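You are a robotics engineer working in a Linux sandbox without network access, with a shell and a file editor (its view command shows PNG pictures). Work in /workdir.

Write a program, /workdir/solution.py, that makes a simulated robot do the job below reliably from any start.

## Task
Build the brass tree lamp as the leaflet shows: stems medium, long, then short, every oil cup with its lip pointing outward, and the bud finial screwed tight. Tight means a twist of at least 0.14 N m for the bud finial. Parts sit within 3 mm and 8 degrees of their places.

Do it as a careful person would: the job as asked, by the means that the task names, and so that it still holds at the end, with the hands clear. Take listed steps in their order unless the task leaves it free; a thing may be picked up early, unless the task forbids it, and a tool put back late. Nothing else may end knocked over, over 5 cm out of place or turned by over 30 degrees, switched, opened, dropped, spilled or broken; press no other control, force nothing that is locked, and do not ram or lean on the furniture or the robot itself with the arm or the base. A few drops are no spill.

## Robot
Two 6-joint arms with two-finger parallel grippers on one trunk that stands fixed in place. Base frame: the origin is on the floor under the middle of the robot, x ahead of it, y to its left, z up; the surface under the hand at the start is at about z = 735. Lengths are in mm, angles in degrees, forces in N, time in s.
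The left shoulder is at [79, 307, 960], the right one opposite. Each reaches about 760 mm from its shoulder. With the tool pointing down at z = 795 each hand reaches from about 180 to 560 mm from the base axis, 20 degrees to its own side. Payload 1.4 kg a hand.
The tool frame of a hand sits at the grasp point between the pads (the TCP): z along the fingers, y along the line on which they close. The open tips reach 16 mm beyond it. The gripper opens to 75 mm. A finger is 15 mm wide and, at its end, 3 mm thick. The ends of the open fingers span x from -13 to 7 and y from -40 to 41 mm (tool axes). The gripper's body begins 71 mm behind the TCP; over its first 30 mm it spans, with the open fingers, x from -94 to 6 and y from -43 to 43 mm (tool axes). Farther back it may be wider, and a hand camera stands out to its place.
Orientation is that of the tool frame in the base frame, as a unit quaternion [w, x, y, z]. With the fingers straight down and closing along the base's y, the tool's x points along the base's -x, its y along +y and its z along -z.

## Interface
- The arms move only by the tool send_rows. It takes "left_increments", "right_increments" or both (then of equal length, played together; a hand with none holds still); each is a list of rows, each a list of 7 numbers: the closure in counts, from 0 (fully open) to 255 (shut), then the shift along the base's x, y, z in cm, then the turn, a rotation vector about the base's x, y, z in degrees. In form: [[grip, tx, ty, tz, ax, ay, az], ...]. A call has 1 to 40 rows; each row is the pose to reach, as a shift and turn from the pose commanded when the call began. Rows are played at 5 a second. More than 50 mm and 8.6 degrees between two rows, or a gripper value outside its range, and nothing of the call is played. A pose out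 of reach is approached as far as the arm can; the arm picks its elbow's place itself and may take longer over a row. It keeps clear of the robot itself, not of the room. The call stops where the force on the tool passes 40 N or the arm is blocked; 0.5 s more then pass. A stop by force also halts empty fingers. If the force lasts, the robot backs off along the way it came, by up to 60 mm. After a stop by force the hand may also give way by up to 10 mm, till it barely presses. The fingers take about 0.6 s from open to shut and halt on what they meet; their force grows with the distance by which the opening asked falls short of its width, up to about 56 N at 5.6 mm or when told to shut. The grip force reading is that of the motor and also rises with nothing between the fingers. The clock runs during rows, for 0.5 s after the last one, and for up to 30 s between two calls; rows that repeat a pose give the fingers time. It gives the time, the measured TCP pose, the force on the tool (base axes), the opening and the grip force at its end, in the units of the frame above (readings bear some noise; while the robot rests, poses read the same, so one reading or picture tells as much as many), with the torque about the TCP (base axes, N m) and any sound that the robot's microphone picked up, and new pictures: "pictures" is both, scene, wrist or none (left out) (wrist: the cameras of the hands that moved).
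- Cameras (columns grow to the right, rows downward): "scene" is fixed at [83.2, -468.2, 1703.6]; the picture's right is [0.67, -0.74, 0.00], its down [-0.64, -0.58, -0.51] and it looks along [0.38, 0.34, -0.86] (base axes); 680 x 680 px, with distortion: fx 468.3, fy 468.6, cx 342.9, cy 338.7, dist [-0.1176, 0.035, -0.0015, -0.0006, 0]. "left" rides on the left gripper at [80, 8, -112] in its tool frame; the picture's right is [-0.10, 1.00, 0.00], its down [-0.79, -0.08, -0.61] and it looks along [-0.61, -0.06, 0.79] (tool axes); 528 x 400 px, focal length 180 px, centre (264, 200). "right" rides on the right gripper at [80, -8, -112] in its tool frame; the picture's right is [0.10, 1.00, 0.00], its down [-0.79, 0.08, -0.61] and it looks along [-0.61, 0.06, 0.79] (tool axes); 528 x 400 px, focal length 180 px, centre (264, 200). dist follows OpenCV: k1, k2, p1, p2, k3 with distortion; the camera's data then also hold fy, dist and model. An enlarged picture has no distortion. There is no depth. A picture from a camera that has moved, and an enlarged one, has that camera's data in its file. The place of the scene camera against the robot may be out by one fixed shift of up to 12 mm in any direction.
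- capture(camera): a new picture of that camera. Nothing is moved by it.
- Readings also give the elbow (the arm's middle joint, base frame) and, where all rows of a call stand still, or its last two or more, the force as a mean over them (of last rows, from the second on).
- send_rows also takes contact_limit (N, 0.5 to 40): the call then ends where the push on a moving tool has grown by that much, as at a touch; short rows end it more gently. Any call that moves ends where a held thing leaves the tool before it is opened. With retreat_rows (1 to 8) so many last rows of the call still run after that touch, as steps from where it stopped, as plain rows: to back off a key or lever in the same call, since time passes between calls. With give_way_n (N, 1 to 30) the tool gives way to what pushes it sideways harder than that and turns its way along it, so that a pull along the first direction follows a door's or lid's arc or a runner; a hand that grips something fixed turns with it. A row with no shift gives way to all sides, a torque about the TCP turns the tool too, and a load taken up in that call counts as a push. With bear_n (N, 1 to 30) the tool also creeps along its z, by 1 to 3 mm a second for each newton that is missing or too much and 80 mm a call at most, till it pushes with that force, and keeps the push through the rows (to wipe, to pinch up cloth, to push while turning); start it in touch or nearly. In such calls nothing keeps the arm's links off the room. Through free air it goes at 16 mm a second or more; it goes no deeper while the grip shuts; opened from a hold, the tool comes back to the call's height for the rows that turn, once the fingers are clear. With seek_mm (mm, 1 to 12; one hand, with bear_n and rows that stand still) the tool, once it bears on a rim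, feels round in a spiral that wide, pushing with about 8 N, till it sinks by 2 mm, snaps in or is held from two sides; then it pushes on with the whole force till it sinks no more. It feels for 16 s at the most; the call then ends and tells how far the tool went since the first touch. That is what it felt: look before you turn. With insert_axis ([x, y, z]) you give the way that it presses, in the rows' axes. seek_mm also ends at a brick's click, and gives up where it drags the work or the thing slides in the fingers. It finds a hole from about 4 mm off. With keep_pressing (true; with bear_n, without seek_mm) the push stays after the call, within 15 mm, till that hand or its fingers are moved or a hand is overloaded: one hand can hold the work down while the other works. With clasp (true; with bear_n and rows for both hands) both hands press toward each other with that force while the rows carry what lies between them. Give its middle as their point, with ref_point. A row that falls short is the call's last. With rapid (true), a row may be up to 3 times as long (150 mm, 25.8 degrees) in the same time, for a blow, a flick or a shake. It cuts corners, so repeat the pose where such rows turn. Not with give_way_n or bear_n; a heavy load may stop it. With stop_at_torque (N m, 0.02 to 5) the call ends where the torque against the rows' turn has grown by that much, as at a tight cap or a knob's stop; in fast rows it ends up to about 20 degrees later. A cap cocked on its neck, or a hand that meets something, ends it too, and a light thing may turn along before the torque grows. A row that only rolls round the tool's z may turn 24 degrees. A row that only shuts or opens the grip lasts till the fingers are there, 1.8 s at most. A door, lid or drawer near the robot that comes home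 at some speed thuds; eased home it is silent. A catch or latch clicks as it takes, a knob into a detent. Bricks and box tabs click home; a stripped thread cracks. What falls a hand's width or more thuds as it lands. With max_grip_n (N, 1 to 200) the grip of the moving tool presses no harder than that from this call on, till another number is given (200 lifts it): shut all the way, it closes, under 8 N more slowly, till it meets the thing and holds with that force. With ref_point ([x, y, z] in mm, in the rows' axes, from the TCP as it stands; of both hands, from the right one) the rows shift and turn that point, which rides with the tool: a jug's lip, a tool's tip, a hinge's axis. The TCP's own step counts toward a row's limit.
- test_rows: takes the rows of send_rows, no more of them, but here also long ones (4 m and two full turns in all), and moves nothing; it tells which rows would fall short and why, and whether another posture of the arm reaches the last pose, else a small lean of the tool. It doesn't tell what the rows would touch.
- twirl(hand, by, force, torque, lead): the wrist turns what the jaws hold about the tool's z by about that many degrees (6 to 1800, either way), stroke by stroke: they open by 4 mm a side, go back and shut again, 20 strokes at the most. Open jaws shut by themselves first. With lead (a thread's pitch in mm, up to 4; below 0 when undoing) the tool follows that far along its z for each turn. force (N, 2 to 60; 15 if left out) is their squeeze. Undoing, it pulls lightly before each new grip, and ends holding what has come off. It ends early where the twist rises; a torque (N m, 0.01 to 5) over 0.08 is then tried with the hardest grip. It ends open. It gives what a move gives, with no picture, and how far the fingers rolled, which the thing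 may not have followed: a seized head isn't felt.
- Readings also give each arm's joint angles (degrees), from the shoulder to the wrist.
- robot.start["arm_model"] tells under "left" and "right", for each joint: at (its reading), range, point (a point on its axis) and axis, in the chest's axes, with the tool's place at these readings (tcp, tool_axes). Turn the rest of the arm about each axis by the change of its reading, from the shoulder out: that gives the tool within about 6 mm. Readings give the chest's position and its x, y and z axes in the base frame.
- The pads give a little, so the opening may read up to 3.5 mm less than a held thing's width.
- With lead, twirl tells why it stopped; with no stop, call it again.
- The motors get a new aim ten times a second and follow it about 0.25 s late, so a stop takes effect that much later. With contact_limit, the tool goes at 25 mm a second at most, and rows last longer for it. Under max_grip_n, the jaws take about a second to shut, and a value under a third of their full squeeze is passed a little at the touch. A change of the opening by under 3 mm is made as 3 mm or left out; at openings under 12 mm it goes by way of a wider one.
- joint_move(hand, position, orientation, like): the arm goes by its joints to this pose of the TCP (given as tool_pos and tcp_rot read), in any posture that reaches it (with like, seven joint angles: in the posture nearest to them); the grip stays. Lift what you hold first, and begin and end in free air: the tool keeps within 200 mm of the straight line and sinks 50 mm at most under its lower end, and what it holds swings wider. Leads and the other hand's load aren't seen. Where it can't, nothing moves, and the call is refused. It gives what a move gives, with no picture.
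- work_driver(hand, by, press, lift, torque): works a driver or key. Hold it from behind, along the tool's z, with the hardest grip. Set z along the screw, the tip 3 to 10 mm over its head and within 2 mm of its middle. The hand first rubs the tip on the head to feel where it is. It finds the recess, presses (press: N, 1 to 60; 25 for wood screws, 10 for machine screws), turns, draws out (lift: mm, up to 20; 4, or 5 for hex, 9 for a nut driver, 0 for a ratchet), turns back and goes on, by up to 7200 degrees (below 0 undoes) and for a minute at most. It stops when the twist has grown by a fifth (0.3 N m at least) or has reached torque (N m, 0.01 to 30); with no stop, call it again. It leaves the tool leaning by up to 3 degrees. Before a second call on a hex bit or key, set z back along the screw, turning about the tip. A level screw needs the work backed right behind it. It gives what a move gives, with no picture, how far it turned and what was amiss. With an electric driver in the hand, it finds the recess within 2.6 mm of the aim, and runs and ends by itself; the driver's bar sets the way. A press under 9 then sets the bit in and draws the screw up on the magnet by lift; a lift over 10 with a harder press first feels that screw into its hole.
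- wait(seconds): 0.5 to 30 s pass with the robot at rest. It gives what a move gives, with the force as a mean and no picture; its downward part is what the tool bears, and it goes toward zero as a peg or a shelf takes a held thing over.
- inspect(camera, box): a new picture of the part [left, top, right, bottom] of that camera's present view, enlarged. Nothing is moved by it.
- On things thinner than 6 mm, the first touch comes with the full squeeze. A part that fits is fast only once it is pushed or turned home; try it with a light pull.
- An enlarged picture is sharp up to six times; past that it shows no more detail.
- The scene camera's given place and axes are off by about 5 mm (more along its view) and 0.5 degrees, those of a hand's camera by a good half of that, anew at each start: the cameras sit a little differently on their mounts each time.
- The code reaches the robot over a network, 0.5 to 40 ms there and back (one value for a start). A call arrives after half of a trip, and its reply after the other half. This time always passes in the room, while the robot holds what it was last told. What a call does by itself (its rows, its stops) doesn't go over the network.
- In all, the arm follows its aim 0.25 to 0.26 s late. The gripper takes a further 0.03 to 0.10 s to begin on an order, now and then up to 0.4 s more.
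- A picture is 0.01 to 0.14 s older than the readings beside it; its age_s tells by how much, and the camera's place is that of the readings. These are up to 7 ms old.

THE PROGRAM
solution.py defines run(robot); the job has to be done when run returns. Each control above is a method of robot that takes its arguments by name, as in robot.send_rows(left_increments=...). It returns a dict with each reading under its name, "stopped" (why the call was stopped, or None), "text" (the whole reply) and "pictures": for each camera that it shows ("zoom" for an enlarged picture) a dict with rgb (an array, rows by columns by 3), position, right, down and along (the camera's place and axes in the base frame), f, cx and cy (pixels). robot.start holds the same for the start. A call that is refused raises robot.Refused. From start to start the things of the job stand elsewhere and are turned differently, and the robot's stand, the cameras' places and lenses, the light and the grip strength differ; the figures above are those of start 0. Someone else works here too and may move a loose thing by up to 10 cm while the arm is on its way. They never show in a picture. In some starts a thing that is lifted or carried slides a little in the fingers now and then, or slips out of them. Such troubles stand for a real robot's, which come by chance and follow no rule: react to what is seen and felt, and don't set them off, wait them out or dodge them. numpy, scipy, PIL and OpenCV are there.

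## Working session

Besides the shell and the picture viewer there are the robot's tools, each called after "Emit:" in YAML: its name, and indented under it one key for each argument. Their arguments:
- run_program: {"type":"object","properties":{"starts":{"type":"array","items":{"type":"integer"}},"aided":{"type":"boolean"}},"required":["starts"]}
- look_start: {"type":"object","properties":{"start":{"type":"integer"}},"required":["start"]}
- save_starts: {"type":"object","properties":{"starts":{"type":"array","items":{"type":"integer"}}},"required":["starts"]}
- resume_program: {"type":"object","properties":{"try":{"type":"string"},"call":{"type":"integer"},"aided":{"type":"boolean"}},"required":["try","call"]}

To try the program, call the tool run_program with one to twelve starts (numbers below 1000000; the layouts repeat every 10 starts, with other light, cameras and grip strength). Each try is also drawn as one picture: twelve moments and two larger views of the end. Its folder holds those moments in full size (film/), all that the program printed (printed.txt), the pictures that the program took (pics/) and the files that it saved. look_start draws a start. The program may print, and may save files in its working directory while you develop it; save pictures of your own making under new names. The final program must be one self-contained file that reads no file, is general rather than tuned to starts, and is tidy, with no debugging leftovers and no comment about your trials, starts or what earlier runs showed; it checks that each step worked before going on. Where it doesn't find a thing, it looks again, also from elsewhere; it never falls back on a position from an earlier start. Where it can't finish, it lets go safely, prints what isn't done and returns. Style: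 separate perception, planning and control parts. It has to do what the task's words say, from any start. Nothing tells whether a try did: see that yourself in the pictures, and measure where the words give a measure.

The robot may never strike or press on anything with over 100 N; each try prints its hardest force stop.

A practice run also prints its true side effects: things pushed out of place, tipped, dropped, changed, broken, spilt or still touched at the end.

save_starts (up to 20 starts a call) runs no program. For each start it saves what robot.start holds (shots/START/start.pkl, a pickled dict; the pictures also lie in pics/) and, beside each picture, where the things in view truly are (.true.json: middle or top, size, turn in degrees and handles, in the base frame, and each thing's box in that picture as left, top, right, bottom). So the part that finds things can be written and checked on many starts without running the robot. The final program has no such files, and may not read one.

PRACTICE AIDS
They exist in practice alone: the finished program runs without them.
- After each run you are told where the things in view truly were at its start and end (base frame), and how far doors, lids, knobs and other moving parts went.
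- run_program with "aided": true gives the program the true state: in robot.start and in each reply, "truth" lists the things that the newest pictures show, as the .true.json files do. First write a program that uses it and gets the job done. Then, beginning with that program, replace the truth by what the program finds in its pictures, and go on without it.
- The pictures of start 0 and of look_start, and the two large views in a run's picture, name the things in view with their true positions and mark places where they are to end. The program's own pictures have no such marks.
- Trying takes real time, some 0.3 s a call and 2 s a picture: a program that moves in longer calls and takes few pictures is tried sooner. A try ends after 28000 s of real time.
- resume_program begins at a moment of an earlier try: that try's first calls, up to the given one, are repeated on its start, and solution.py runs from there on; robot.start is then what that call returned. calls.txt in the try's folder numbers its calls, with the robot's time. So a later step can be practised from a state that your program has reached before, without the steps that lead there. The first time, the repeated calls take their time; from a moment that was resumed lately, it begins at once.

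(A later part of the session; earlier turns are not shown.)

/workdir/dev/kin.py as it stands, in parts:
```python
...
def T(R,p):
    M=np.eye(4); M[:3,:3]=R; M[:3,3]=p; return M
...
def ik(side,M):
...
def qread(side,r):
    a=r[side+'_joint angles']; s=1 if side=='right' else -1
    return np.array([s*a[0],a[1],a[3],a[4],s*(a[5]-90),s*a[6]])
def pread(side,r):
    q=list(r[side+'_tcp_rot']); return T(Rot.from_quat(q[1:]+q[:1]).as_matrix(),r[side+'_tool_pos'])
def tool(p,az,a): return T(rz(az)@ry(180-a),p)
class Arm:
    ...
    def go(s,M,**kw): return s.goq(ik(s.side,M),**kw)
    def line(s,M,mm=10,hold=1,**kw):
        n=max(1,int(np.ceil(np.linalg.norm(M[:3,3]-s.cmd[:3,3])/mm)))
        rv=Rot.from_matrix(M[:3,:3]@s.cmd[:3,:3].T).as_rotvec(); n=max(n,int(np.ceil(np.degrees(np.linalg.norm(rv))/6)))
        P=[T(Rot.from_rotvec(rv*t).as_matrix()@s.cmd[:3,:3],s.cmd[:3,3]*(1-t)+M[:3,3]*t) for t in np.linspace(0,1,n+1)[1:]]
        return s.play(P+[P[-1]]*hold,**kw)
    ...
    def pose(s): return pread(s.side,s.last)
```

View /workdir/view/a.png

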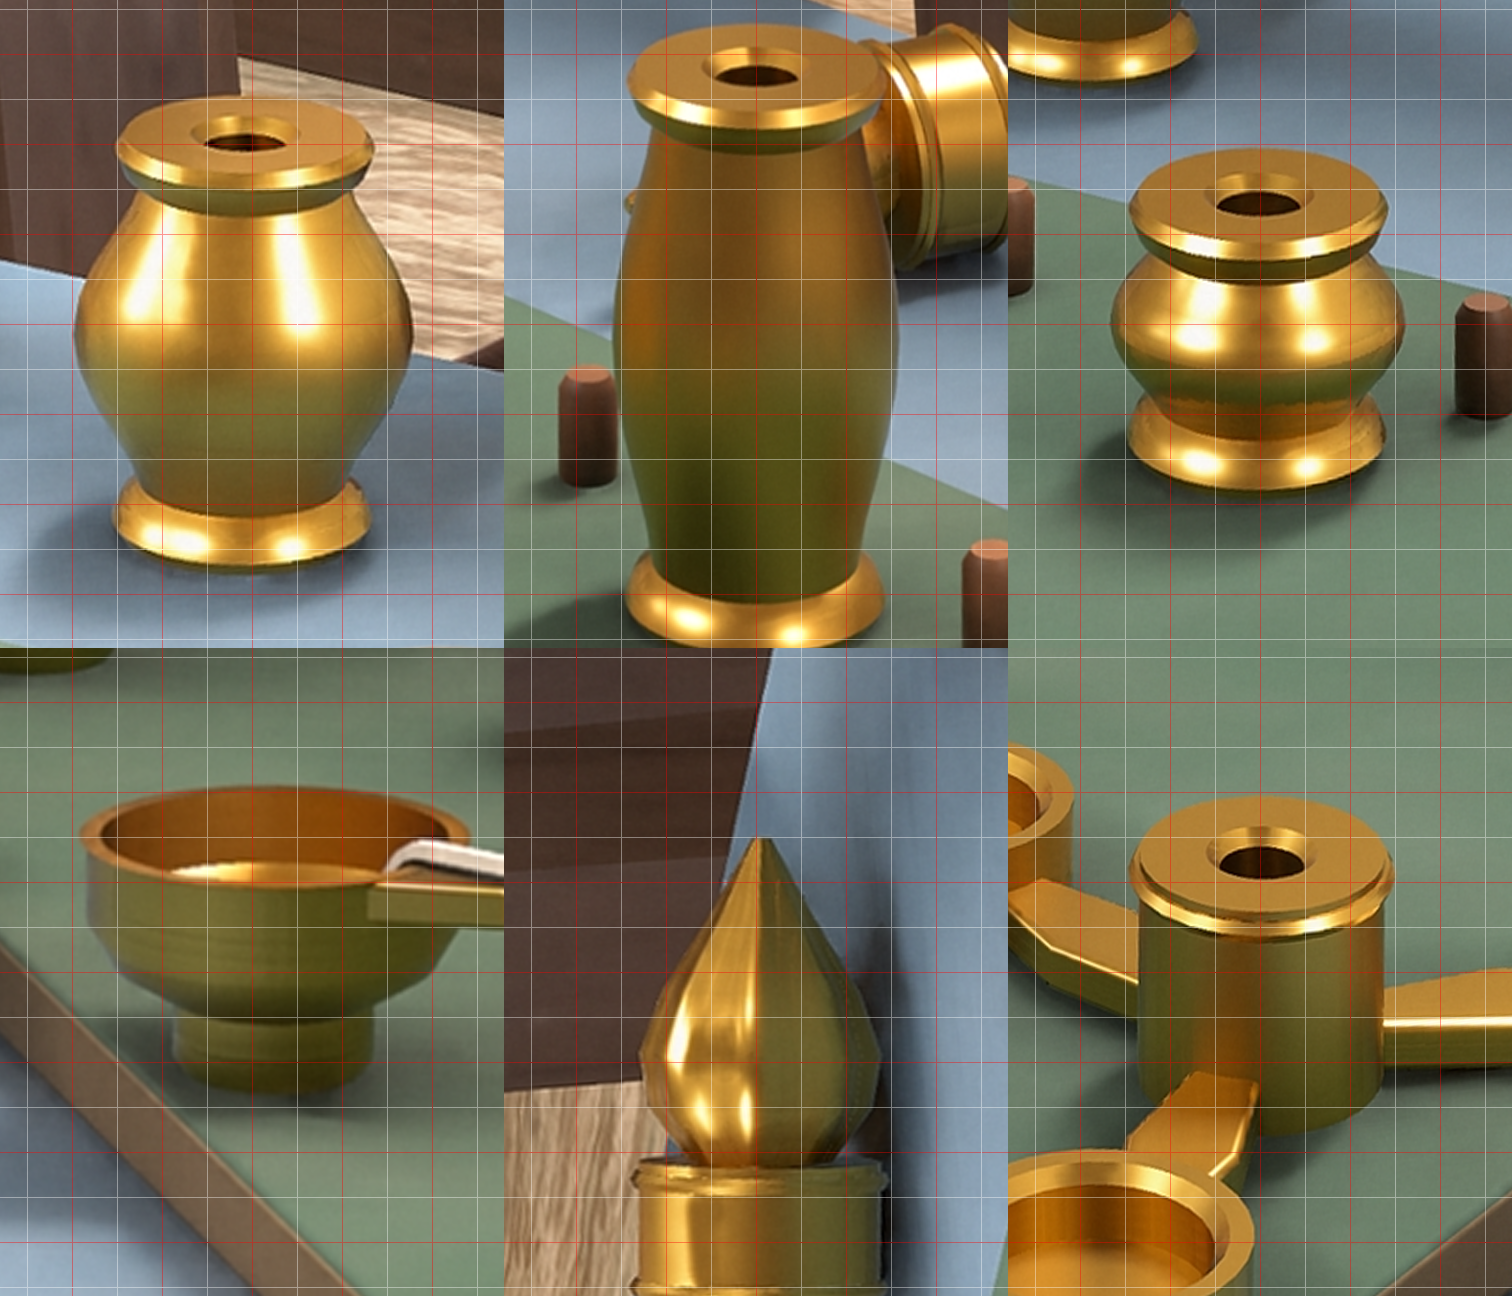

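```bash
cd /workdir; cat > solution.py <<'EOF'
import sys; sys.path.insert(0,'/workdir/dev')
from kin import *
import pickle,time
np.set_printoptions(precision=2,suppress=True,linewidth=160)
def proj(c,P):
    d=np.array(P,float)-c['position']; x=d@c['right']/(d@c['along']); y=d@c['down']/(d@c['along'])
    k=c.get('dist',[0,0]); r2=x*x+y*y; s=1+k[0]*r2+k[1]*r2*r2
    return c['cx']+c['f']*x*s, c['cy']+c['f']*y*s
def ok(side,M):
    q=ik(side,M); return q is not None and abs(q[3])<85 and abs(q[4])<85 and abs(q[5])<115 and 25<q[2]<165
def run(robot):
    t0=time.time(); print('t0',t0)
    A=Arm(robot,'right'); B=Arm(robot,'left'); log=[]; sc=robot.start['pictures']['scene']; G=[]
    truth=robot.start['truth']
    fy=[t for t in truth if 'three' in t['name']][0]['centre'][1]
    if sc['position'][2]<1100:
        p=np.array([300,-400,900.]); d=p-sc['position']; az=np.degrees(np.arctan2(d[1],d[0]))
        for dz,g in [(0,0),(-90,0),(-90,150),(-45,150),(0,255)]:
            A.grip=g; A.go(tool(p,az+dz,0),hold=3)
            for c,w in [(p+[0,0,50],75),(p+[0,0,130],150)]:
                u,v=proj(sc,c); G.append((A.last,robot.inspect(camera='scene',box=[int(u-w),int(v-w),int(u+w),int(v+w)])['pictures']['zoom']))
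            G.append((A.last,robot.inspect(camera='right',box=[132,120,396,320])['pictures']['zoom']))
        A.grip=0
    rng=np.random.default_rng(0)
    for arm,side in ((A,'right'),(B,'left')):
        n=0
        while n<22:
            if side=='right': p=[rng.uniform(260,360),rng.uniform(-520,-20),rng.uniform(880,1060)] if n<14 else [rng.uniform(400,560),rng.uniform(-520,-20),rng.uniform(1050,1080)]
            else: p=[rng.uniform(280,480),rng.uniform(50,400),rng.uniform(900,1040)]
            M=tool(p,rng.uniform(-60,60),rng.uniform(-15,45))
            if not ok(side,M): continue
            if n==14 and side=='right': arm.go(tool([330,-300,1070],0,25))
            arm.grip=255*(n%2); arm.go(M); n+=1
            r=robot.capture(camera=side); log.append((side,arm.cmd,arm.last,r['pictures'][side]))
        if side=='right': arm.go(tool([330,-400,1070],0,25))
    print('real',time.time()-t0)
    pickle.dump((log,G,truth),open('log.pkl','wb'))
EOF
```

```text
(no output)
```

Emit:
run_program:
  starts: [10,3,6,7]
  aided: true

```text
start 10: the program ran to its end; ended at 143 s after 110 calls; force stops 0; side effects: none; picture: runs/006_start10/film.png
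truly, at the start (base frame, mm): medium lamp stem middle [669.0, -376.0, 757.0], turned -153.0 degrees; four-armed crown middle [520.0, 140.0, 759.0], turned -90.0 degrees; brass oil cup middle [391.0, 344.0, 760.0], turned 2.0 degrees; brass oil cup middle [487.0, 366.0, 760.0], turned 100.0 degrees; brass oil cup middle [561.0, 360.0, 760.0], turned 110.0 degrees; brass oil cup middle [390.0, 212.0, 760.0], turned 175.0 degrees; long lamp stem middle [637.0, -515.0, 750.0], turned 88.0 degrees; three-armed crown middle [428.0, -476.0, 759.0], turned -12.0 degrees; brass oil cup middle [360.0, 303.0, 751.0], turned 46.0 degrees; brass oil cup middle [486.0, 275.0, 760.0], turned -110.0 degrees; brass oil cup middle [563.0, 272.0, 760.0], turned -30.0 degrees; short lamp stem middle [551.0, -473.0, 761.0], turned -163.0 degrees; bud finial middle [672.0, -294.0, 748.0], turned -57.0 degrees; lamp foot middle [478.0, -260.0, 863.0], turned -90.0 degrees; green school t-shirt middle [423.0, 561.0, 769.0], its own corners (two of the hem, then the upper outer ends) [[436.0, 528.0, 745.0], [440.0, 554.0, 740.0], [508.0, 619.0, 740.0], [321.0, 534.0, 740.0]], the middle of its top edge [405.0, 605.0, 741.0], 22% lying open; washing basket middle [420.0, 555.0, 780.0], turned 0.0 degrees
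truly, at the end (base frame, mm): medium lamp stem middle [669.0, -376.0, 757.0], turned -153.0 degrees; four-armed crown middle [520.0, 140.0, 759.0], turned -90.0 degrees; brass oil cup middle [391.0, 344.0, 760.0], turned 2.0 degrees; brass oil cup middle [487.0, 366.0, 760.0], turned 100.0 degrees; brass oil cup middle [561.0, 360.0, 760.0], turned 110.0 degrees; brass oil cup middle [390.0, 212.0, 760.0], turned 175.0 degrees; long lamp stem middle [637.0, -515.0, 750.0], turned 88.0 degrees; three-armed crown middle [428.0, -476.0, 759.0], turned -12.0 degrees; brass oil cup middle [360.0, 303.0, 751.0], turned 46.0 degrees; brass oil cup middle [486.0, 275.0, 760.0], turned -110.0 degrees; brass oil cup middle [563.0, 272.0, 760.0], turned -30.0 degrees; short lamp stem middle [551.0, -473.0, 761.0], turned -163.0 degrees; bud finial middle [672.0, -294.0, 748.0], turned -57.0 degrees; washing basket middle [420.0, 555.0, 780.0], turned 0.0 degrees; green school t-shirt middle [423.0, 561.0, 769.0], its own corners (two of the hem, then the upper outer ends) [[436.0, 528.0, 745.0], [440.0, 554.0, 740.0], [508.0, 619.0, 740.0], [321.0, 534.0, 740.0]], the middle of its top edge [405.0, 605.0, 741.0], 22% lying open; lamp parts board middle [488.0, 230.0, 741.0], turned -90.0 degrees
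t0 1798225224.510003
real 183.9067461490631

start 3: the program ran to its end; ended at 125 s after 90 calls; force stops 0; side effects: none; picture: runs/006_start3/film.png
truly, at the start (base frame, mm): medium lamp stem middle [622.0, -316.0, 757.0], turned 39.0 degrees; four-armed crown middle [520.0, 90.0, 759.0], turned -90.0 degrees; brass oil cup middle [370.0, 315.0, 760.0], turned -172.0 degrees; brass oil cup middle [455.0, 308.0, 760.0], turned 136.0 degrees; brass oil cup middle [561.0, 310.0, 760.0], turned 110.0 degrees; brass oil cup middle [389.0, 61.0, 760.0], turned 163.0 degrees; long lamp stem middle [592.0, -483.0, 777.0], turned 171.0 degrees; three-armed crown middle [461.0, -531.0, 759.0], turned -69.0 degrees; brass oil cup middle [349.0, 203.0, 747.0], turned -76.0 degrees; brass oil cup middle [469.0, 209.0, 760.0], turned 148.0 degrees; brass oil cup middle [563.0, 222.0, 760.0], turned -30.0 degrees; short lamp stem middle [573.0, -540.0, 761.0], turned -90.0 degrees; bud finial middle [573.0, -220.0, 773.0], turned -90.0 degrees; green school t-shirt middle [423.0, 511.0, 769.0], its own corners (two of the hem, then the upper outer ends) [[436.0, 478.0, 745.0], [440.0, 504.0, 740.0], [508.0, 569.0, 740.0], [321.0, 484.0, 740.0]], the middle of its top edge [405.0, 555.0, 741.0], 22% lying open; washing basket middle [420.0, 505.0, 780.0], turned 0.0 degrees; lamp foot middle [478.0, -310.0, 863.0], turned -90.0 degrees
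truly, at the end (base frame, mm): medium lamp stem middle [622.0, -316.0, 757.0], turned 39.0 degrees; four-armed crown middle [520.0, 90.0, 759.0], turned -90.0 degrees; brass oil cup middle [370.0, 315.0, 760.0], turned -172.0 degrees; brass oil cup middle [455.0, 308.0, 760.0], turned 136.0 degrees; brass oil cup middle [561.0, 310.0, 760.0], turned 110.0 degrees; brass oil cup middle [389.0, 61.0, 760.0], turned 163.0 degrees; long lamp stem middle [592.0, -483.0, 777.0], turned 171.0 degrees; three-armed crown middle [461.0, -531.0, 759.0], turned -69.0 degrees; brass oil cup middle [349.0, 203.0, 747.0], turned -76.0 degrees; brass oil cup middle [469.0, 209.0, 760.0], turned 148.0 degrees; brass oil cup middle [563.0, 222.0, 760.0], turned -30.0 degrees; short lamp stem middle [573.0, -540.0, 761.0], turned -90.0 degrees; bud finial middle [573.0, -220.0, 773.0], turned -90.0 degrees; green school t-shirt middle [423.0, 511.0, 769.0], its own corners (two of the hem, then the upper outer ends) [[436.0, 478.0, 745.0], [440.0, 504.0, 740.0], [508.0, 569.0, 740.0], [321.0, 484.0, 740.0]], the middle of its top edge [405.0, 555.0, 741.0], 22% lying open; washing basket middle [420.0, 505.0, 780.0], turned 0.0 degrees; lamp parts board middle [488.0, 180.0, 741.0], turned -90.0 degrees
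t0 1798225223.0460231
real 162.8669934272766

start 6: the program ran to its end; ended at 125 s after 90 calls; force stops 0; side effects: none; picture: runs/006_start6/film.png
truly, at the start (base frame, mm): medium lamp stem middle [646.0, -322.0, 757.0], turned -5.0 degrees; four-armed crown middle [520.0, 140.0, 759.0], turned -90.0 degrees; brass oil cup middle [406.0, 339.0, 760.0], turned 150.0 degrees; brass oil cup middle [487.0, 366.0, 760.0], turned 100.0 degrees; brass oil cup middle [561.0, 360.0, 760.0], turned 110.0 degrees; brass oil cup middle [393.0, 112.0, 760.0], turned -15.0 degrees; long lamp stem middle [573.0, -425.0, 777.0], turned -90.0 degrees; three-armed crown middle [448.0, -499.0, 759.0], turned -128.0 degrees; brass oil cup middle [400.0, 224.0, 760.0], turned 45.0 degrees; brass oil cup middle [486.0, 275.0, 760.0], turned -110.0 degrees; brass oil cup middle [563.0, 272.0, 760.0], turned -30.0 degrees; short lamp stem middle [573.0, -490.0, 761.0], turned -90.0 degrees; bud finial middle [669.0, -210.0, 748.0], turned -31.0 degrees; lamp foot middle [478.0, -260.0, 863.0], turned -90.0 degrees; green school t-shirt middle [423.0, 561.0, 769.0], its own corners (two of the hem, then the upper outer ends) [[436.0, 528.0, 745.0], [440.0, 554.0, 740.0], [508.0, 619.0, 740.0], [321.0, 534.0, 740.0]], the middle of its top edge [405.0, 605.0, 741.0], 22% lying open; washing basket middle [420.0, 555.0, 780.0], turned 0.0 degrees
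truly, at the end (base frame, mm): medium lamp stem middle [646.0, -322.0, 757.0], turned -5.0 degrees; four-armed crown middle [520.0, 140.0, 759.0], turned -90.0 degrees; brass oil cup middle [406.0, 339.0, 760.0], turned 150.0 degrees; brass oil cup middle [487.0, 366.0, 760.0], turned 100.0 degrees; brass oil cup middle [561.0, 360.0, 760.0], turned 110.0 degrees; brass oil cup middle [393.0, 112.0, 760.0], turned -15.0 degrees; long lamp stem middle [573.0, -425.0, 777.0], turned -90.0 degrees; three-armed crown middle [448.0, -499.0, 759.0], turned -128.0 degrees; brass oil cup middle [400.0, 224.0, 760.0], turned 45.0 degrees; brass oil cup middle [486.0, 275.0, 760.0], turned -110.0 degrees; brass oil cup middle [563.0, 272.0, 760.0], turned -30.0 degrees; short lamp stem middle [573.0, -490.0, 761.0], turned -90.0 degrees; bud finial middle [669.0, -210.0, 748.0], turned -31.0 degrees; washing basket middle [420.0, 555.0, 780.0], turned 0.0 degrees; green school t-shirt middle [423.0, 561.0, 769.0], its own corners (two of the hem, then the upper outer ends) [[436.0, 528.0, 745.0], [440.0, 554.0, 740.0], [508.0, 619.0, 740.0], [321.0, 534.0, 740.0]], the middle of its top edge [405.0, 605.0, 741.0], 22% lying open; lamp parts board middle [488.0, 230.0, 741.0], turned -90.0 degrees
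t0 1798225220.979124
real 158.3131296634674

start 7: the program ran to its end; ended at 127 s after 90 calls; force stops 0; side effects: none; picture: runs/006_start7/film.png
truly, at the start (base frame, mm): medium lamp stem middle [642.0, -250.0, 753.0], turned -125.0 degrees; four-armed crown middle [520.0, 140.0, 759.0], turned -90.0 degrees; brass oil cup middle [416.0, 360.0, 760.0], turned 60.0 degrees; brass oil cup middle [487.0, 366.0, 760.0], turned 100.0 degrees; brass oil cup middle [561.0, 360.0, 760.0], turned 110.0 degrees; brass oil cup middle [398.0, 84.0, 760.0], turned -155.0 degrees; long lamp stem middle [573.0, -425.0, 777.0], turned -90.0 degrees; three-armed crown middle [442.0, -451.0, 759.0], turned -23.0 degrees; brass oil cup middle [349.0, 273.0, 747.0], turned -128.0 degrees; brass oil cup middle [486.0, 275.0, 760.0], turned -110.0 degrees; brass oil cup middle [563.0, 259.0, 760.0], turned -180.0 degrees; short lamp stem middle [342.0, -344.0, 751.0], turned 97.0 degrees; bud finial middle [616.0, -358.0, 752.0], turned 2.0 degrees; lamp foot middle [478.0, -260.0, 863.0], turned -90.0 degrees; green school t-shirt middle [423.0, 561.0, 769.0], its own corners (two of the hem, then the upper outer ends) [[436.0, 528.0, 745.0], [440.0, 554.0, 740.0], [508.0, 619.0, 740.0], [321.0, 534.0, 740.0]], the middle of its top edge [405.0, 605.0, 741.0], 22% lying open; washing basket middle [420.0, 555.0, 780.0], turned 0.0 degrees
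truly, at the end (base frame, mm): medium lamp stem middle [642.0, -250.0, 753.0], turned -125.0 degrees; four-armed crown middle [520.0, 140.0, 759.0], turned -90.0 degrees; brass oil cup middle [416.0, 360.0, 760.0], turned 60.0 degrees; brass oil cup middle [487.0, 366.0, 760.0], turned 100.0 degrees; brass oil cup middle [561.0, 360.0, 760.0], turned 110.0 degrees; brass oil cup middle [398.0, 84.0, 760.0], turned -155.0 degrees; long lamp stem middle [573.0, -425.0, 777.0], turned -90.0 degrees; three-armed crown middle [442.0, -451.0, 759.0], turned -23.0 degrees; brass oil cup middle [349.0, 273.0, 747.0], turned -128.0 degrees; brass oil cup middle [486.0, 275.0, 760.0], turned -110.0 degrees; brass oil cup middle [563.0, 259.0, 760.0], turned -180.0 degrees; short lamp stem middle [342.0, -344.0, 751.0], turned 97.0 degrees; bud finial middle [616.0, -358.0, 752.0], turned 2.0 degrees; washing basket middle [420.0, 555.0, 780.0], turned 0.0 degrees; green school t-shirt middle [423.0, 561.0, 769.0], its own corners (two of the hem, then the upper outer ends) [[436.0, 528.0, 745.0], [440.0, 554.0, 740.0], [508.0, 619.0, 740.0], [321.0, 534.0, 740.0]], the middle of its top edge [405.0, 605.0, 741.0], 22% lying open; lamp parts board middle [488.0, 230.0, 741.0], turned -90.0 degrees
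t0 1798225223.1586726
real 162.41830015182495
```

```bash
cd /workdir
cat > dev/v3.py <<'EOF'
import sys; sys.path.insert(0,'/workdir/dev')
from kin import *
import pickle,cv2
log,G,_=pickle.load(open('runs/006_start10/log.pkl','rb'))
def warp(r,c,ax,x0,x1,z0,z1,S,off=0):
    M=pread('right',r); X,Y=np.meshgrid(np.arange(x0*S,x1*S)/S,np.arange(z0*S,z1*S)/S)
    P=M[:3,3]+X[...,None]*M[:3,ax]+Y[...,None]*M[:3,2]+off*M[:3,1-ax]-c['position']
    z=P@c['along']; im=cv2.remap(c['rgb'],(c['cx']+c['f']*(P@c['right'])/z).astype('f4'),(c['cy']+c['f']*(P@c['down'])/z).astype('f4'),cv2.INTER_CUBIC)
    im=(255*(im/255.)**0.6).astype('u1')
    ov=im.copy()
    for k in range(-300,300,10):
        col=(255,0,0) if k%50==0 else (255,255,255)
        cv2.line(ov,(int((k-x0)*S),0),(int((k-x0)*S),9999),col,1); cv2.line(ov,(0,int((k-z0)*S)),(9999,int((k-z0)*S)),col,1)
    print(r['right_gripper_width'],(M[:3,:3].T@(c['position']-M[:3,3])).round())
    return cv2.addWeighted(im,.75,ov,.25,0)
a=np.hstack([warp(*G[6],0,-110,40,-120,30,4.4),warp(*G[0],1,-75,75,-120,30,4.4),warp(*G[12],1,-75,75,-120,30,4.4)])
b=np.hstack([warp(*G[7],0,-150,150,-270,30,2.2),warp(*G[1],1,-150,150,-270,30,2.2),warp(*G[10],0,-150,150,-270,30,2.2)])
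cv2.imwrite('view/a.png',np.vstack([a,b])[...,::-1])
cv2.imwrite('view/b.png',(255*(np.hstack([G[2][1]['rgb'],G[8][1]['rgb'],G[14][1]['rgb']])/255.)**.6).astype('u1')[...,::-1])
EOF
python3 dev/v3.py
```

```text
30.8 [  -0. -578. -169.]
74.9 [ 576.   -2. -168.]
0.0 [ 578.   -2. -168.]
30.8 [  -0. -578. -169.]
74.9 [ 576.   -2. -168.]
30.8 [ 405. -412. -168.]
```

View /workdir/view/a.png

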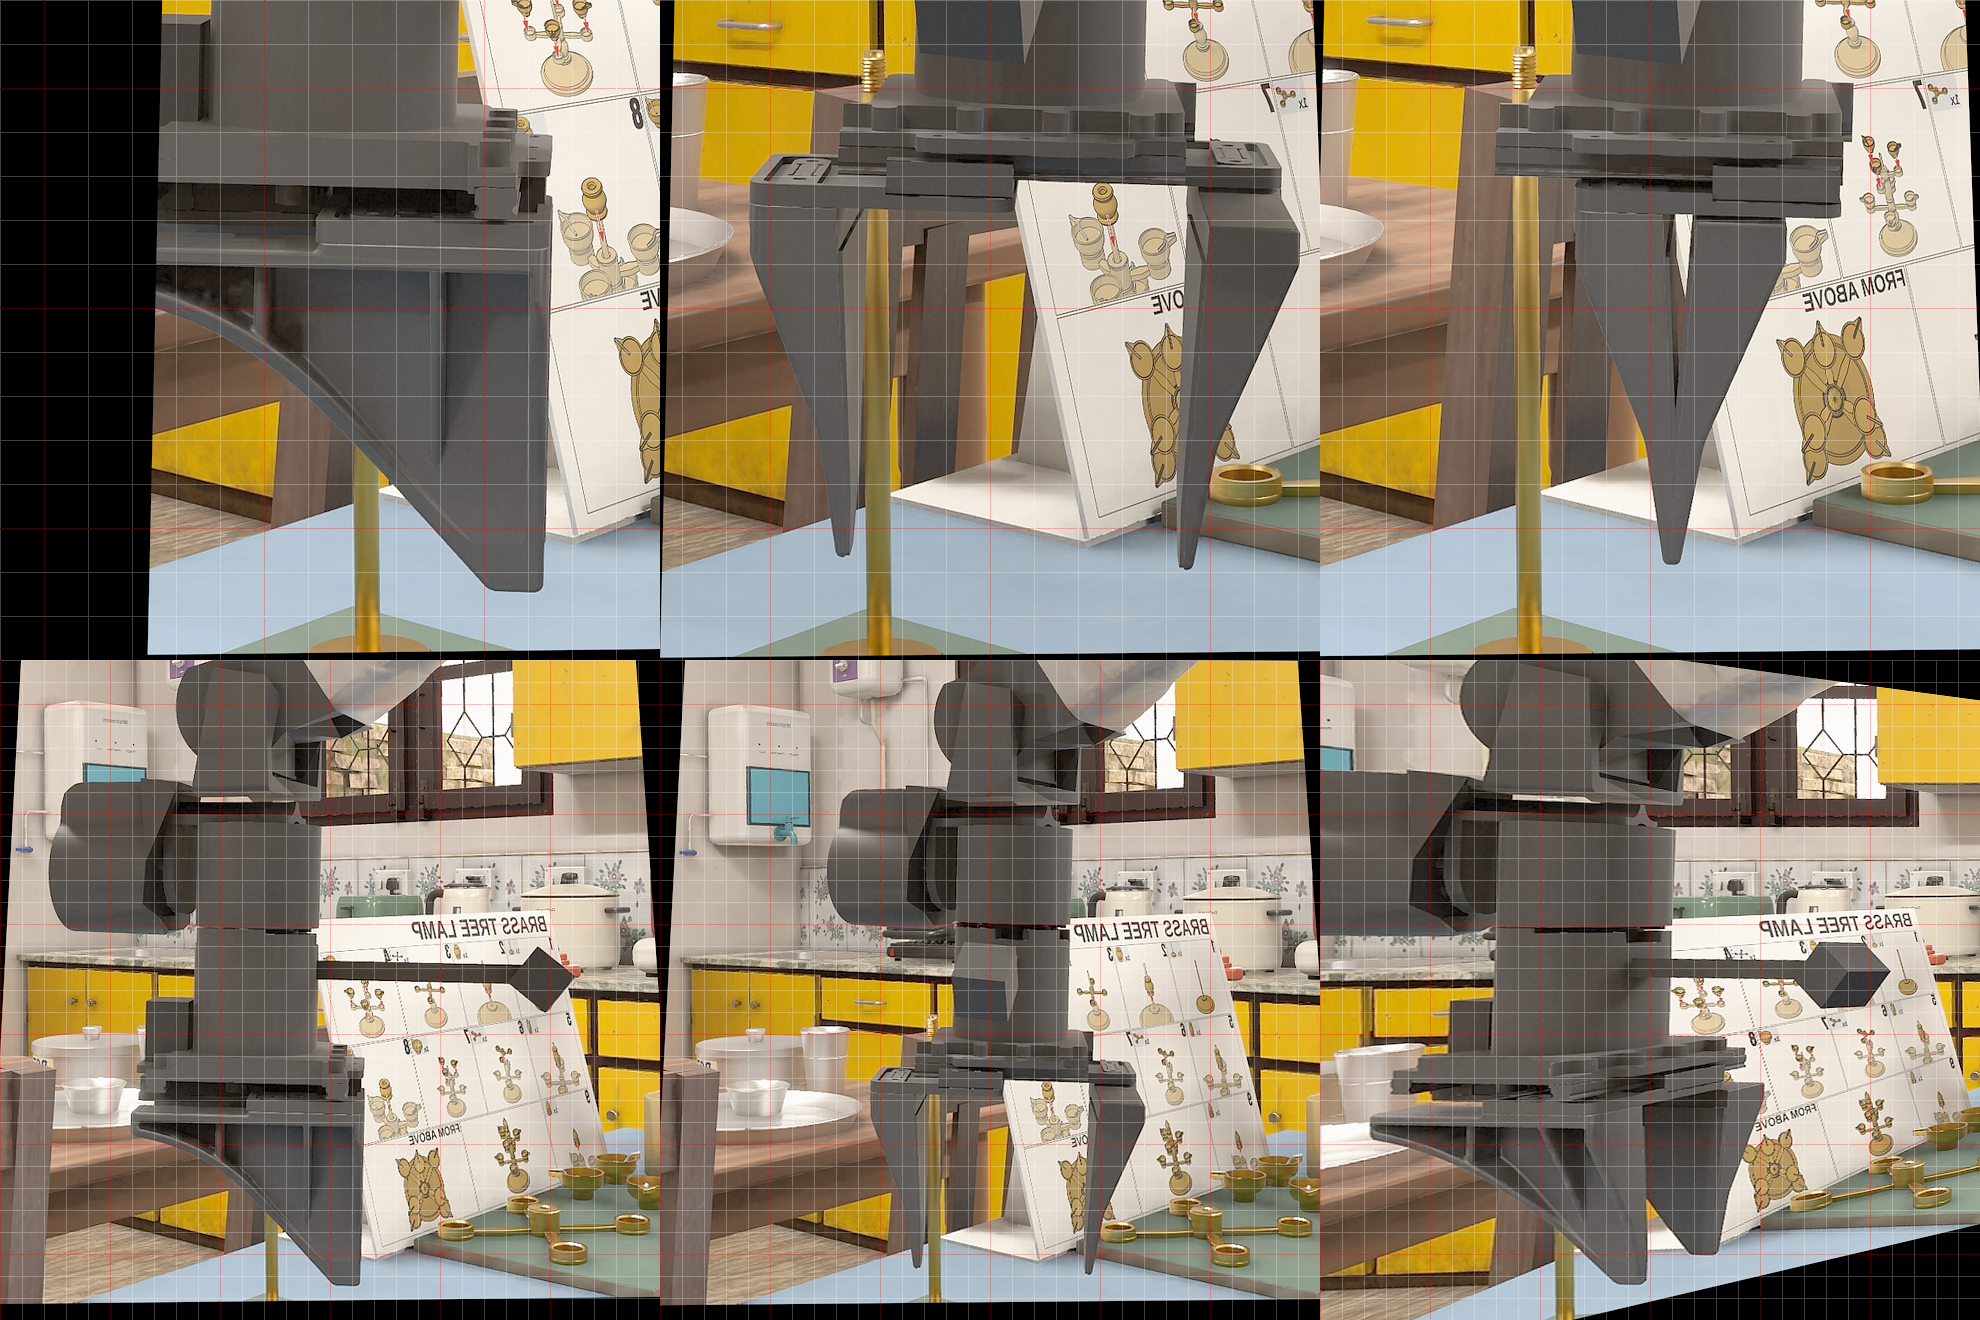

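View /workdir/view/b.png

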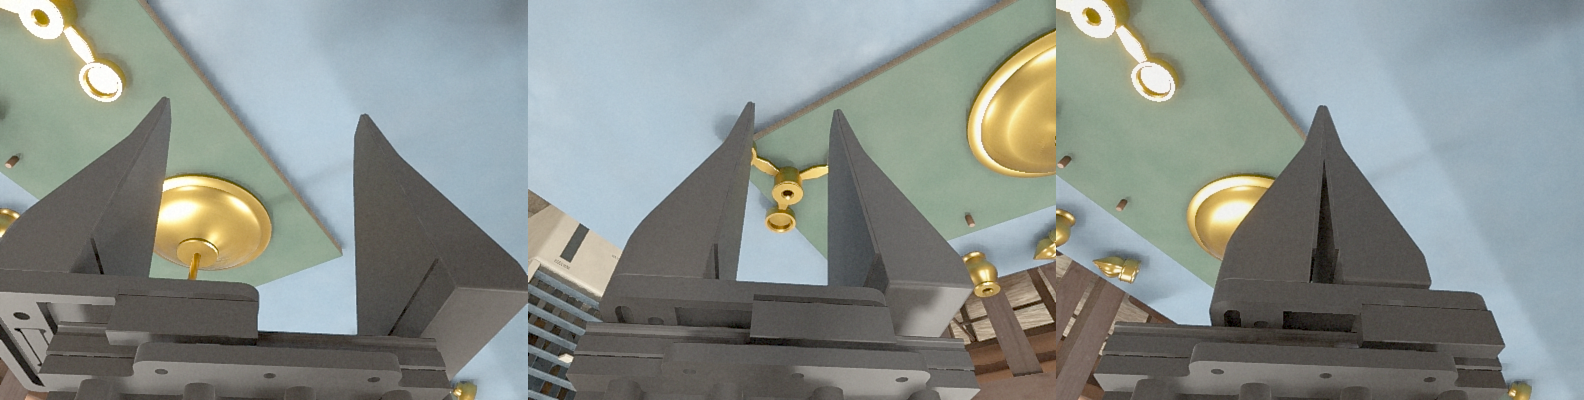

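```bash
cd /workdir
cat > dev/per.py <<'EOF'
import cv2, numpy as np
from scipy.spatial import ConvexHull
from scipy.spatial.transform import Rotation as Rot
from kin import *

def apply(M, pts):
    return pts @ M[:3, :3].T + M[:3, 3]
def inv(M):
    return T(M[:3, :3].T, -M[:3, :3].T @ M[:3, 3])
def ring(r, h, n=48):
    t = np.arange(n) * 2 * np.pi / n
    return np.stack([r * np.cos(t), r * np.sin(t), np.full(n, float(h))], 1)
def lathe(profile, n=48):
    pieces, run = [], [profile[0], profile[1]]
    for nxt in profile[2:]:
        (r0, h0), (r1, h1) = run[-2:]
        if (r1 - r0) * (nxt[1] - h1) - (h1 - h0) * (nxt[0] - r1) < 0:
            pieces.append(run); run = [run[-1]]
        run.append(nxt)
    return [np.vstack([ring(r, h, n) for r, h in p]) for p in pieces + [run]]
def prism(outline, z0, z1):
    return np.array([[x, y, z] for x, y in outline for z in (z0, z1)], float)
def box(xs, ys, zs):
    return np.array([[x, y, z] for x in xs for y in ys for z in zs], float)

def finger_pieces(opening):
    out = []
    for s in (1, -1):
        g = opening / 2
        pts = lambda rows: np.array([[x, s * (g + y), z] for x, y, z in rows], float)
        out.append(pts([(x, y, z) for z, xs, ys in ((16, (-5, 7), (0, 2)), (-13, (-35, 7), (0, 6.5))) for x in xs for y in ys]))
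        out.append(pts([(x, y, z) for z, xs, ys in ((-13, (-35, 7), (0, 6.5)), (-55, (-80, 7), (2, 25)), (-70, (-94, 7), (2, 25))) for x in xs for y in ys]))
    return out
BODY = [box((-96, 8), (-43, 43), (-95, -64)), ring(31, -90, 12).repeat(2, 0) * [1, 1, 0] + [-44, 0, 0] + np.tile([[0, 0, -90], [0, 0, -200]], (12, 1))]

class Body:
    def __init__(self, pieces, pose, sigma, colour='brass'):
        self.pieces, self.pose, self.sigma, self.colour = pieces, pose.copy(), np.array(sigma, float), colour

class Picture:
    def __init__(self, data, eye, hands=()):
        self.eye, self.f, self.centre = eye, data['f'], np.array([data['cx'], data['cy']])
        self.rgb = data['rgb']; self.size = np.array(self.rgb.shape[1::-1])
        r, g, b = np.moveaxis(cv2.GaussianBlur(self.rgb.astype(np.float32), (0, 0), 0.7), 2, 0)
        brass = np.clip(((np.minimum(1.15 * r, g) - b) / (g + 8) - 0.12) / 0.4, 0, 1)
        brass = np.maximum(brass, np.clip((np.minimum(r, g + 10) - 215) / 35, 0, 1))
        self.maps = {'brass': brass, 'green': np.clip((g - (r + b) / 2) / (g + 8) / 0.2, -0.5, 1.5)}
        self.screens = [ConvexHull(p).equations for p in hands]
    def project(self, pts):
        c = apply(inv(self.eye.pose), pts)
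        return self.centre + self.f * c[:, :2] / np.maximum(c[:, 2:], 1), c[:, 2]
    def sample(self, image, uv):
        uv = uv.astype(np.float32).reshape(len(uv), -1, 2)
        return cv2.remap(image, uv[..., 0], uv[..., 1], cv2.INTER_LINEAR, borderMode=cv2.BORDER_REPLICATE)
    def hulls(self, body):
        for piece in body.pieces:
            pts = apply(body.pose, piece); uv, depth = self.project(pts)
            if depth.min() > 15:
                i = cv2.convexHull(uv.astype(np.float32), returnPoints=False)[:, 0]
                yield pts[i], uv[i], depth[i]
    def mask(self, bodies):
        out = np.zeros(self.rgb.shape[:2], np.uint8)
        for body in bodies:
            for _, uv, _ in self.hulls(body):
                cv2.fillConvexPoly(out, np.round(uv * 16).astype(np.int32), 1, shift=4)
        return out
    def hidden(self, pts, margin=1.0):
        o = apply(inv(self.eye.pose), pts)
        out = np.zeros(len(pts), bool)
        for eq in self.screens:
            den = o @ eq[:, :3].T
            t = (margin - eq[:, 3]) / np.where(np.abs(den) < 1e-9, 1e-9, den)
            out |= np.where(den < 0, t, 0).max(1) < np.where(den >= 0, t, 1).min(1).clip(max=1)
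        return out
    def outline(self, body, others=(), step=3.0):
        found = []
        for pts, uv, depth in self.hulls(body):
            d = np.roll(uv, -1, 0) - uv; length = np.hypot(*d.T) + 1e-9; ends = np.cumsum(length)
            s = np.arange(step / 2, ends[-1], step); i = np.searchsorted(ends, s); j = (i + 1) % len(uv)
            t = 1 - (ends[i] - s) / length[i]
            w = (t * depth[i] / (t * depth[i] + (1 - t) * depth[j]))[:, None]
            found.append(np.hstack([pts[i] * (1 - w) + pts[j] * w, uv[i] + t[:, None] * d[i], d[i][:, ::-1] * [1, -1] / length[i, None]]))
        a = np.vstack(found) if found else np.zeros((0, 7))
        a = a[((a[:, 3:5] > 3) & (a[:, 3:5] < self.size - 4)).all(1)]
        if len(a):
            u, v = np.round(a[:, 3:5] + 2 * a[:, 5:]).astype(int).T
            a = a[self.mask([body, *others])[v, u] == 0]
            a = a[~self.hidden(a[:, :3])]
        return a[:, :3], a[:, 3:5], a[:, 5:]
    def edges(self, body, others, reach):
        pts, uv, n = self.outline(body, others)
        if len(pts) == 0: return None
        k = np.arange(-int(reach) - 2, int(reach) + 3)
        prof = self.sample(self.maps[body.colour], uv[:, None] + k[None, :, None] * n[:, None])
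        drop = prof[:, :-2] - prof[:, 2:]; k = k[1:-1]
        best = np.argmax((drop * (1 - 0.6 * (k / (reach + 1)) ** 2))[:, 1:-1], 1) + 1
        a, b, c = (drop[np.arange(len(pts)), best + o] for o in (-1, 0, 1))
        off = k[best] + np.clip(0.5 * (a - c) / np.minimum(a - 2 * b + c, -1e-6), -0.5, 0.5)
        weight = np.clip((b - 0.08) / 0.25, 0, 1) * (b >= np.maximum(a, c))
        return pts, uv, n, off, weight

def twist(pose, x):
    return T(Rot.from_rotvec(x[:3], degrees=True).as_matrix() @ pose[:3, :3], pose[:3, 3] + x[3:])
def gap(a, b):
    return np.r_[Rot.from_matrix(a[:3, :3] @ b[:3, :3].T).as_rotvec(degrees=True), a[:3, 3] - b[:3, 3]]

def refine(pictures, bodies, reaches, others=(), noise=2.0):
    free = list({id(v): v for v in [*bodies, *(p.eye for p in pictures)]}.values())
    slot = {id(v): slice(6 * i, 6 * i + 6) for i, v in enumerate(free)}
    priors = [v.pose.copy() for v in free]
    stiff = 1 / np.maximum(np.concatenate([v.sigma for v in free]), 1e-3) ** 2
    for reach in reaches:
        J, r, w, tag = [], [], [], []
        for p in pictures:
            for b in bodies:
                m = p.edges(b, [o for o in [*bodies, *others] if o is not b and o.colour == 'brass'], reach)
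                if m is None: continue
                pts, uv, n, off, weight = m
                depth = p.project(pts)[1]
                g = np.c_[p.f * n, -((uv - p.centre) * n).sum(1)] / depth[:, None] @ p.eye.pose[:3, :3].T
                rows = np.zeros((len(pts), len(stiff)))
                for v, s in ((b, 1), (p.eye, -1)):
                    rows[:, slot[id(v)]] = s * np.c_[np.radians(np.cross(pts - v.pose[:3, 3], g)), g]
                J.append(rows); r.append(off); w.append(weight)
        if not J: return 0, 0, None
        J, r, w = np.vstack(J), np.concatenate(r), np.concatenate(w)
        drift = np.concatenate([gap(v.pose, p) for v, p in zip(free, priors)])
        x = np.zeros(len(stiff)); scale = max(0.7, reach / 4)
        for _ in range(5):
            ww = w / (1 + ((r - J @ x) / scale) ** 2) / (noise * scale / 0.7) ** 2
            H = J.T @ (J * ww[:, None]) + np.diag(stiff)
            x = np.linalg.solve(H, J.T @ (ww * r) - stiff * drift)
        for v in free: v.pose = twist(v.pose, x[slot[id(v)]])
    e = r - J @ x
    return float(np.mean((w > 0.3) & (np.abs(e) < 1.5))), float(np.median(np.abs(e[w > 0.3]))) if (w>0.3).any() else 9, np.sqrt(np.diag(np.linalg.inv(H)))

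def cam_pose(c):
    R = np.array([c['right'], c['down'], c['along']]).T
    return T(Rot.from_matrix(R).as_matrix(), c['position'])
def draw(p, bodies, im=None):
    im = p.rgb.copy() if im is None else im
    for b in bodies:
        m = p.edges(b, [o for o in bodies if o is not b and o.colour == 'brass'], 3)
        if m is None: continue
        for (u, v), off, w in zip(m[1], m[3], m[4]):
            im[int(round(v)), int(round(u))] = (255, 0, 255) if abs(off) < 1.5 and w > 0.3 else (255, 0, 0)
    return im
EOF
cat > dev/c1.py <<'EOF'
import sys; sys.path.insert(0,'/workdir/dev')
from per import *
import pickle
np.set_printoptions(precision=2,suppress=True,linewidth=170)
def slab(w,l):
    return [box((x0,x1),(y0,y1),(0,)) for x0,x1 in [(-w/2,w/2)] for y0,y1 in [(-l/2,l/2)]]
FOOT=lathe([(73,0),(73,5),(65,9),(58,15),(40,24),(20,35),(21,37),(21,41),(4,41),(4,233)],96)
out={}
for s,fy in [(10,-260),(3,-310),(6,-260),(7,-260)]:
    log,G,truth=pickle.load(open(f'runs/006_start{s}/log.pkl','rb')); ims=[]; out[s]=[]
    for side,cmd,r,c in log:
        C=cam_pose(c); M=pread(side,r); CT=inv(C)@M
        eye=Body([],C,[3,3,3,8,8,8])
        p=Picture(c,eye,[apply(CT,x) for x in finger_pieces(r[side+'_gripper_width']+0)+BODY])
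        bs=[Body(slab(230,390),T(np.eye(3),[488,fy-70,747]),[0]*6,'green'),Body(slab(230,350),T(np.eye(3),[488,fy+490,747]),[0]*6,'green')]
        foot=Body(FOOT,T(np.eye(3),[478,fy,747]),[0]*6)
        q,res,sd=refine([p],bs,[12,12,8,5,3,2,2],others=[foot],noise=0.7)
        ims.append(draw(p,bs+[foot]))
        if sd is None: continue
        d=gap(eye.pose@CT,M)
        out[s].append((side,qread(side,r),M,C,eye.pose,q,sd[-6:],r[side+'_gripper_width']))
        if s in(10,3): print(s,side[0],qread(side,r).round(0),d,'q %.2f %.2f'%(q,res),sd[-6:].max().round(1))
    cv2.imwrite(f'view/c{s}.png',np.vstack([np.hstack(ims[i:i+3]) for i in (0,14,30)])[...,::-1])
pickle.dump(out,open('dev/c1.pkl','wb'))
EOF
python3 dev/c1.py | awk 'NR%2==0'
```

```text
10 r [42.  6. 98. 71.  9. 65.] [-0.66 -2.76  1.82  4.52  0.67  1.23] q 0.84 0.18 1.3
10 r [52. 13. 72. 74. 11. 27.] [-0.67 -2.94  1.17  1.53  8.77  3.04] q 0.93 0.17 1.5
10 r [-13.  -0. 102.  70.   1.   6.] [-1.58 -1.67  1.62  4.1  -1.81  1.  ] q 0.88 0.14 0.9
10 r [-22.   8. 115.  54.  -1. -32.] [-1.31 -1.49  1.82  5.12 -0.39 -0.81] q 0.76 0.18 1.0
10 r [ 21.  -2.  88.  83.  -7. -32.] [-0.69 -2.37  1.55  3.47  3.34  3.7 ] q 0.98 0.09 2.6
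10 r [ 42.   6. 130.  -0.  -2.  -2.] [-2.08 -3.66 -0.16 -0.19 10.18  5.18] q 0.74 0.25 2.4
10 r [ -4.  18.  60.  82.  -4. -11.] [-1.54 -1.95  1.05  2.18 -0.48  4.46] q 0.89 0.14 1.2
10 r [ 26.  29.  50.  72. -12. -20.] [-1.44 -2.8   0.52  1.35  8.04  6.47] q 0.85 0.17 2.9
10 r [40. 31. 44. 78. 22. 37.] [-1.32 -2.14  0.94  4.05  6.49  6.48] q 0.88 0.12 4.6
10 l [-12.  32.  82.  80.  -0.  -0.] [-0.44  2.24  2.31 -2.63  1.32  6.39] q 0.89 0.11 1.2
10 l [  4. -13. 110.  46.   4.   5.] [-2.41  2.28  0.34 -8.03 -2.72 -6.97] q 0.92 0.12 0.8
10 l [-39.  16.  76.  69. -30. -56.] [ 0.59  2.03  1.01 -8.05  5.97 -9.28] q 0.81 0.11 1.0
10 l [-25.  -7. 105.  62.  -6. -17.] [-0.35  2.98  1.32 -7.39  4.31 -3.34] q 0.86 0.12 0.7
10 l [-10.   4.  91.  64.  17.  37.] [-1.42  3.07  1.06 -8.68  4.59 -3.58] q 0.88 0.13 1.2
10 l [ 5. 22. 79. 65. 11. 37.] [-2.36  2.53  1.45 -7.64  1.82 -0.05] q 0.84 0.15 1.0
10 l [-44. -25. 131.  34. -21. -23.] [  0.6    2.72   0.13  -5.56   7.61 -12.84] q 0.75 0.18 0.6
10 l [-24.   6. 108.  51. -19. -51.] [-0.26  2.29  1.46 -7.1   1.63 -5.51] q 0.84 0.15 2.1
10 l [-38. -18. 113.  50.   1.   2.] [ 0.6   3.47  0.81 -5.6  10.64 -7.71] q 0.85 0.10 2.2
10 l [  2.  -0. 120.  52.   2.  11.] [-1.88  2.48  1.61 -5.94 -1.99  1.17] q 0.83 0.14 0.7
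3 r [ -9. -10. 137.  29.  24.  43.] [-0.38  2.93 -0.49  0.84 -2.66 -6.41] q 0.89 0.11 4.0
3 r [-36.   3.  90.  59.  10.  18.] [  1.94   2.5   -1.23  -2.54   5.76 -11.09] q 0.87 0.12 4.6
3 r [-42.  -8. 106.  70. -18. -58.] [ 2.16  4.21 -1.25 -0.07 11.76 -1.22] q 0.80 0.17 1.3
3 r [ -6.  -3. 124.  45.  -8. -31.] [-1.36  4.3  -1.61 -0.6   4.8  -1.  ] q 0.79 0.26 0.7
3 r [-14. -11. 115.  46.  20.  31.] [ 0.13  2.96 -1.24 -1.74  0.43 -7.77] q 0.88 0.12 3.8
3 r [ 43.  15.  92.  58.  -3. -11.] [-4.21  0.77 -1.57  1.1  -7.05 -6.08] q 0.84 0.19 4.0
3 r [  7.   1. 103.  66.  -5. -27.] [-2.07  3.65 -0.99 -0.2  -2.39  1.98] q 0.87 0.13 0.9
3 r [ -7.  24.  57.  84. -28. -60.] [-0.42  4.5  -1.31 -5.35 -2.45 -2.92] q 0.84 0.20 4.3
3 r [18. 10. 79. 71. 40. 60.] [-2.55  2.42 -0.89  0.46 -2.01 -0.2 ] q 0.84 0.15 5.4
3 r [-19.  11.  79.  47. -12. -13.] [-0.3   1.27  0.73  0.53  6.27 -1.71] q 0.27 0.22 7.4
3 r [29. 25. 60. 62.  2.  3.] [-3.22  1.98 -1.74 -3.32 -5.25 -6.58] q 0.82 0.19 2.2
3 l [  4.   4. 118.  26. -11. -16.] [-1.28  1.17  0.37 -2.31 -5.07 -6.03] q 0.78 0.17 7.8
3 l [-36.  23.  79.  69.  -4. -26.] [ 1.17  1.35  1.02 -4.62  0.75 -1.5 ] q 0.79 0.16 0.7
3 l [ -7.  23.  93.  48. -10. -31.] [ 0.04  1.69  1.47 -3.53 -4.45  0.09] q 0.76 0.17 1.7
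3 l [ 12. -23. 135.  42.  27.  43.] [-1.66  1.63  1.01 -6.19 -3.43 -3.2 ] q 0.76 0.24 1.8
3 l [-32.  21.  75.  79.  -1. -16.] [ 1.09  1.52  1.14 -4.39  0.38  0.79] q 0.83 0.17 1.0
3 l [ -2. -20. 117.  63.  -7. -18.] [-0.56  1.29  1.   -5.46 -5.43 -1.27] q 0.82 0.18 1.3
3 l [  2.   1. 118.  66.   7. -54.] [-0.22  1.44  1.29  1.88 -4.61  2.92] q 0.84 0.13 2.4
3 l [-30.  36.  63.  72.  -6. -32.] [ 1.    1.38  1.15 -3.96  1.01 -1.05] q 0.80 0.18 0.6
3 l [-20.  21.  83.  62. -22. -56.] [ 0.35  1.15  0.99 -4.33 -2.65 -2.43] q 0.72 0.20 2.5
3 l [ 10.   3. 116.  59.   4.  70.] [-1.    1.24  1.43 -5.49  2.98 -0.53] q 0.63 0.15 6.1
```

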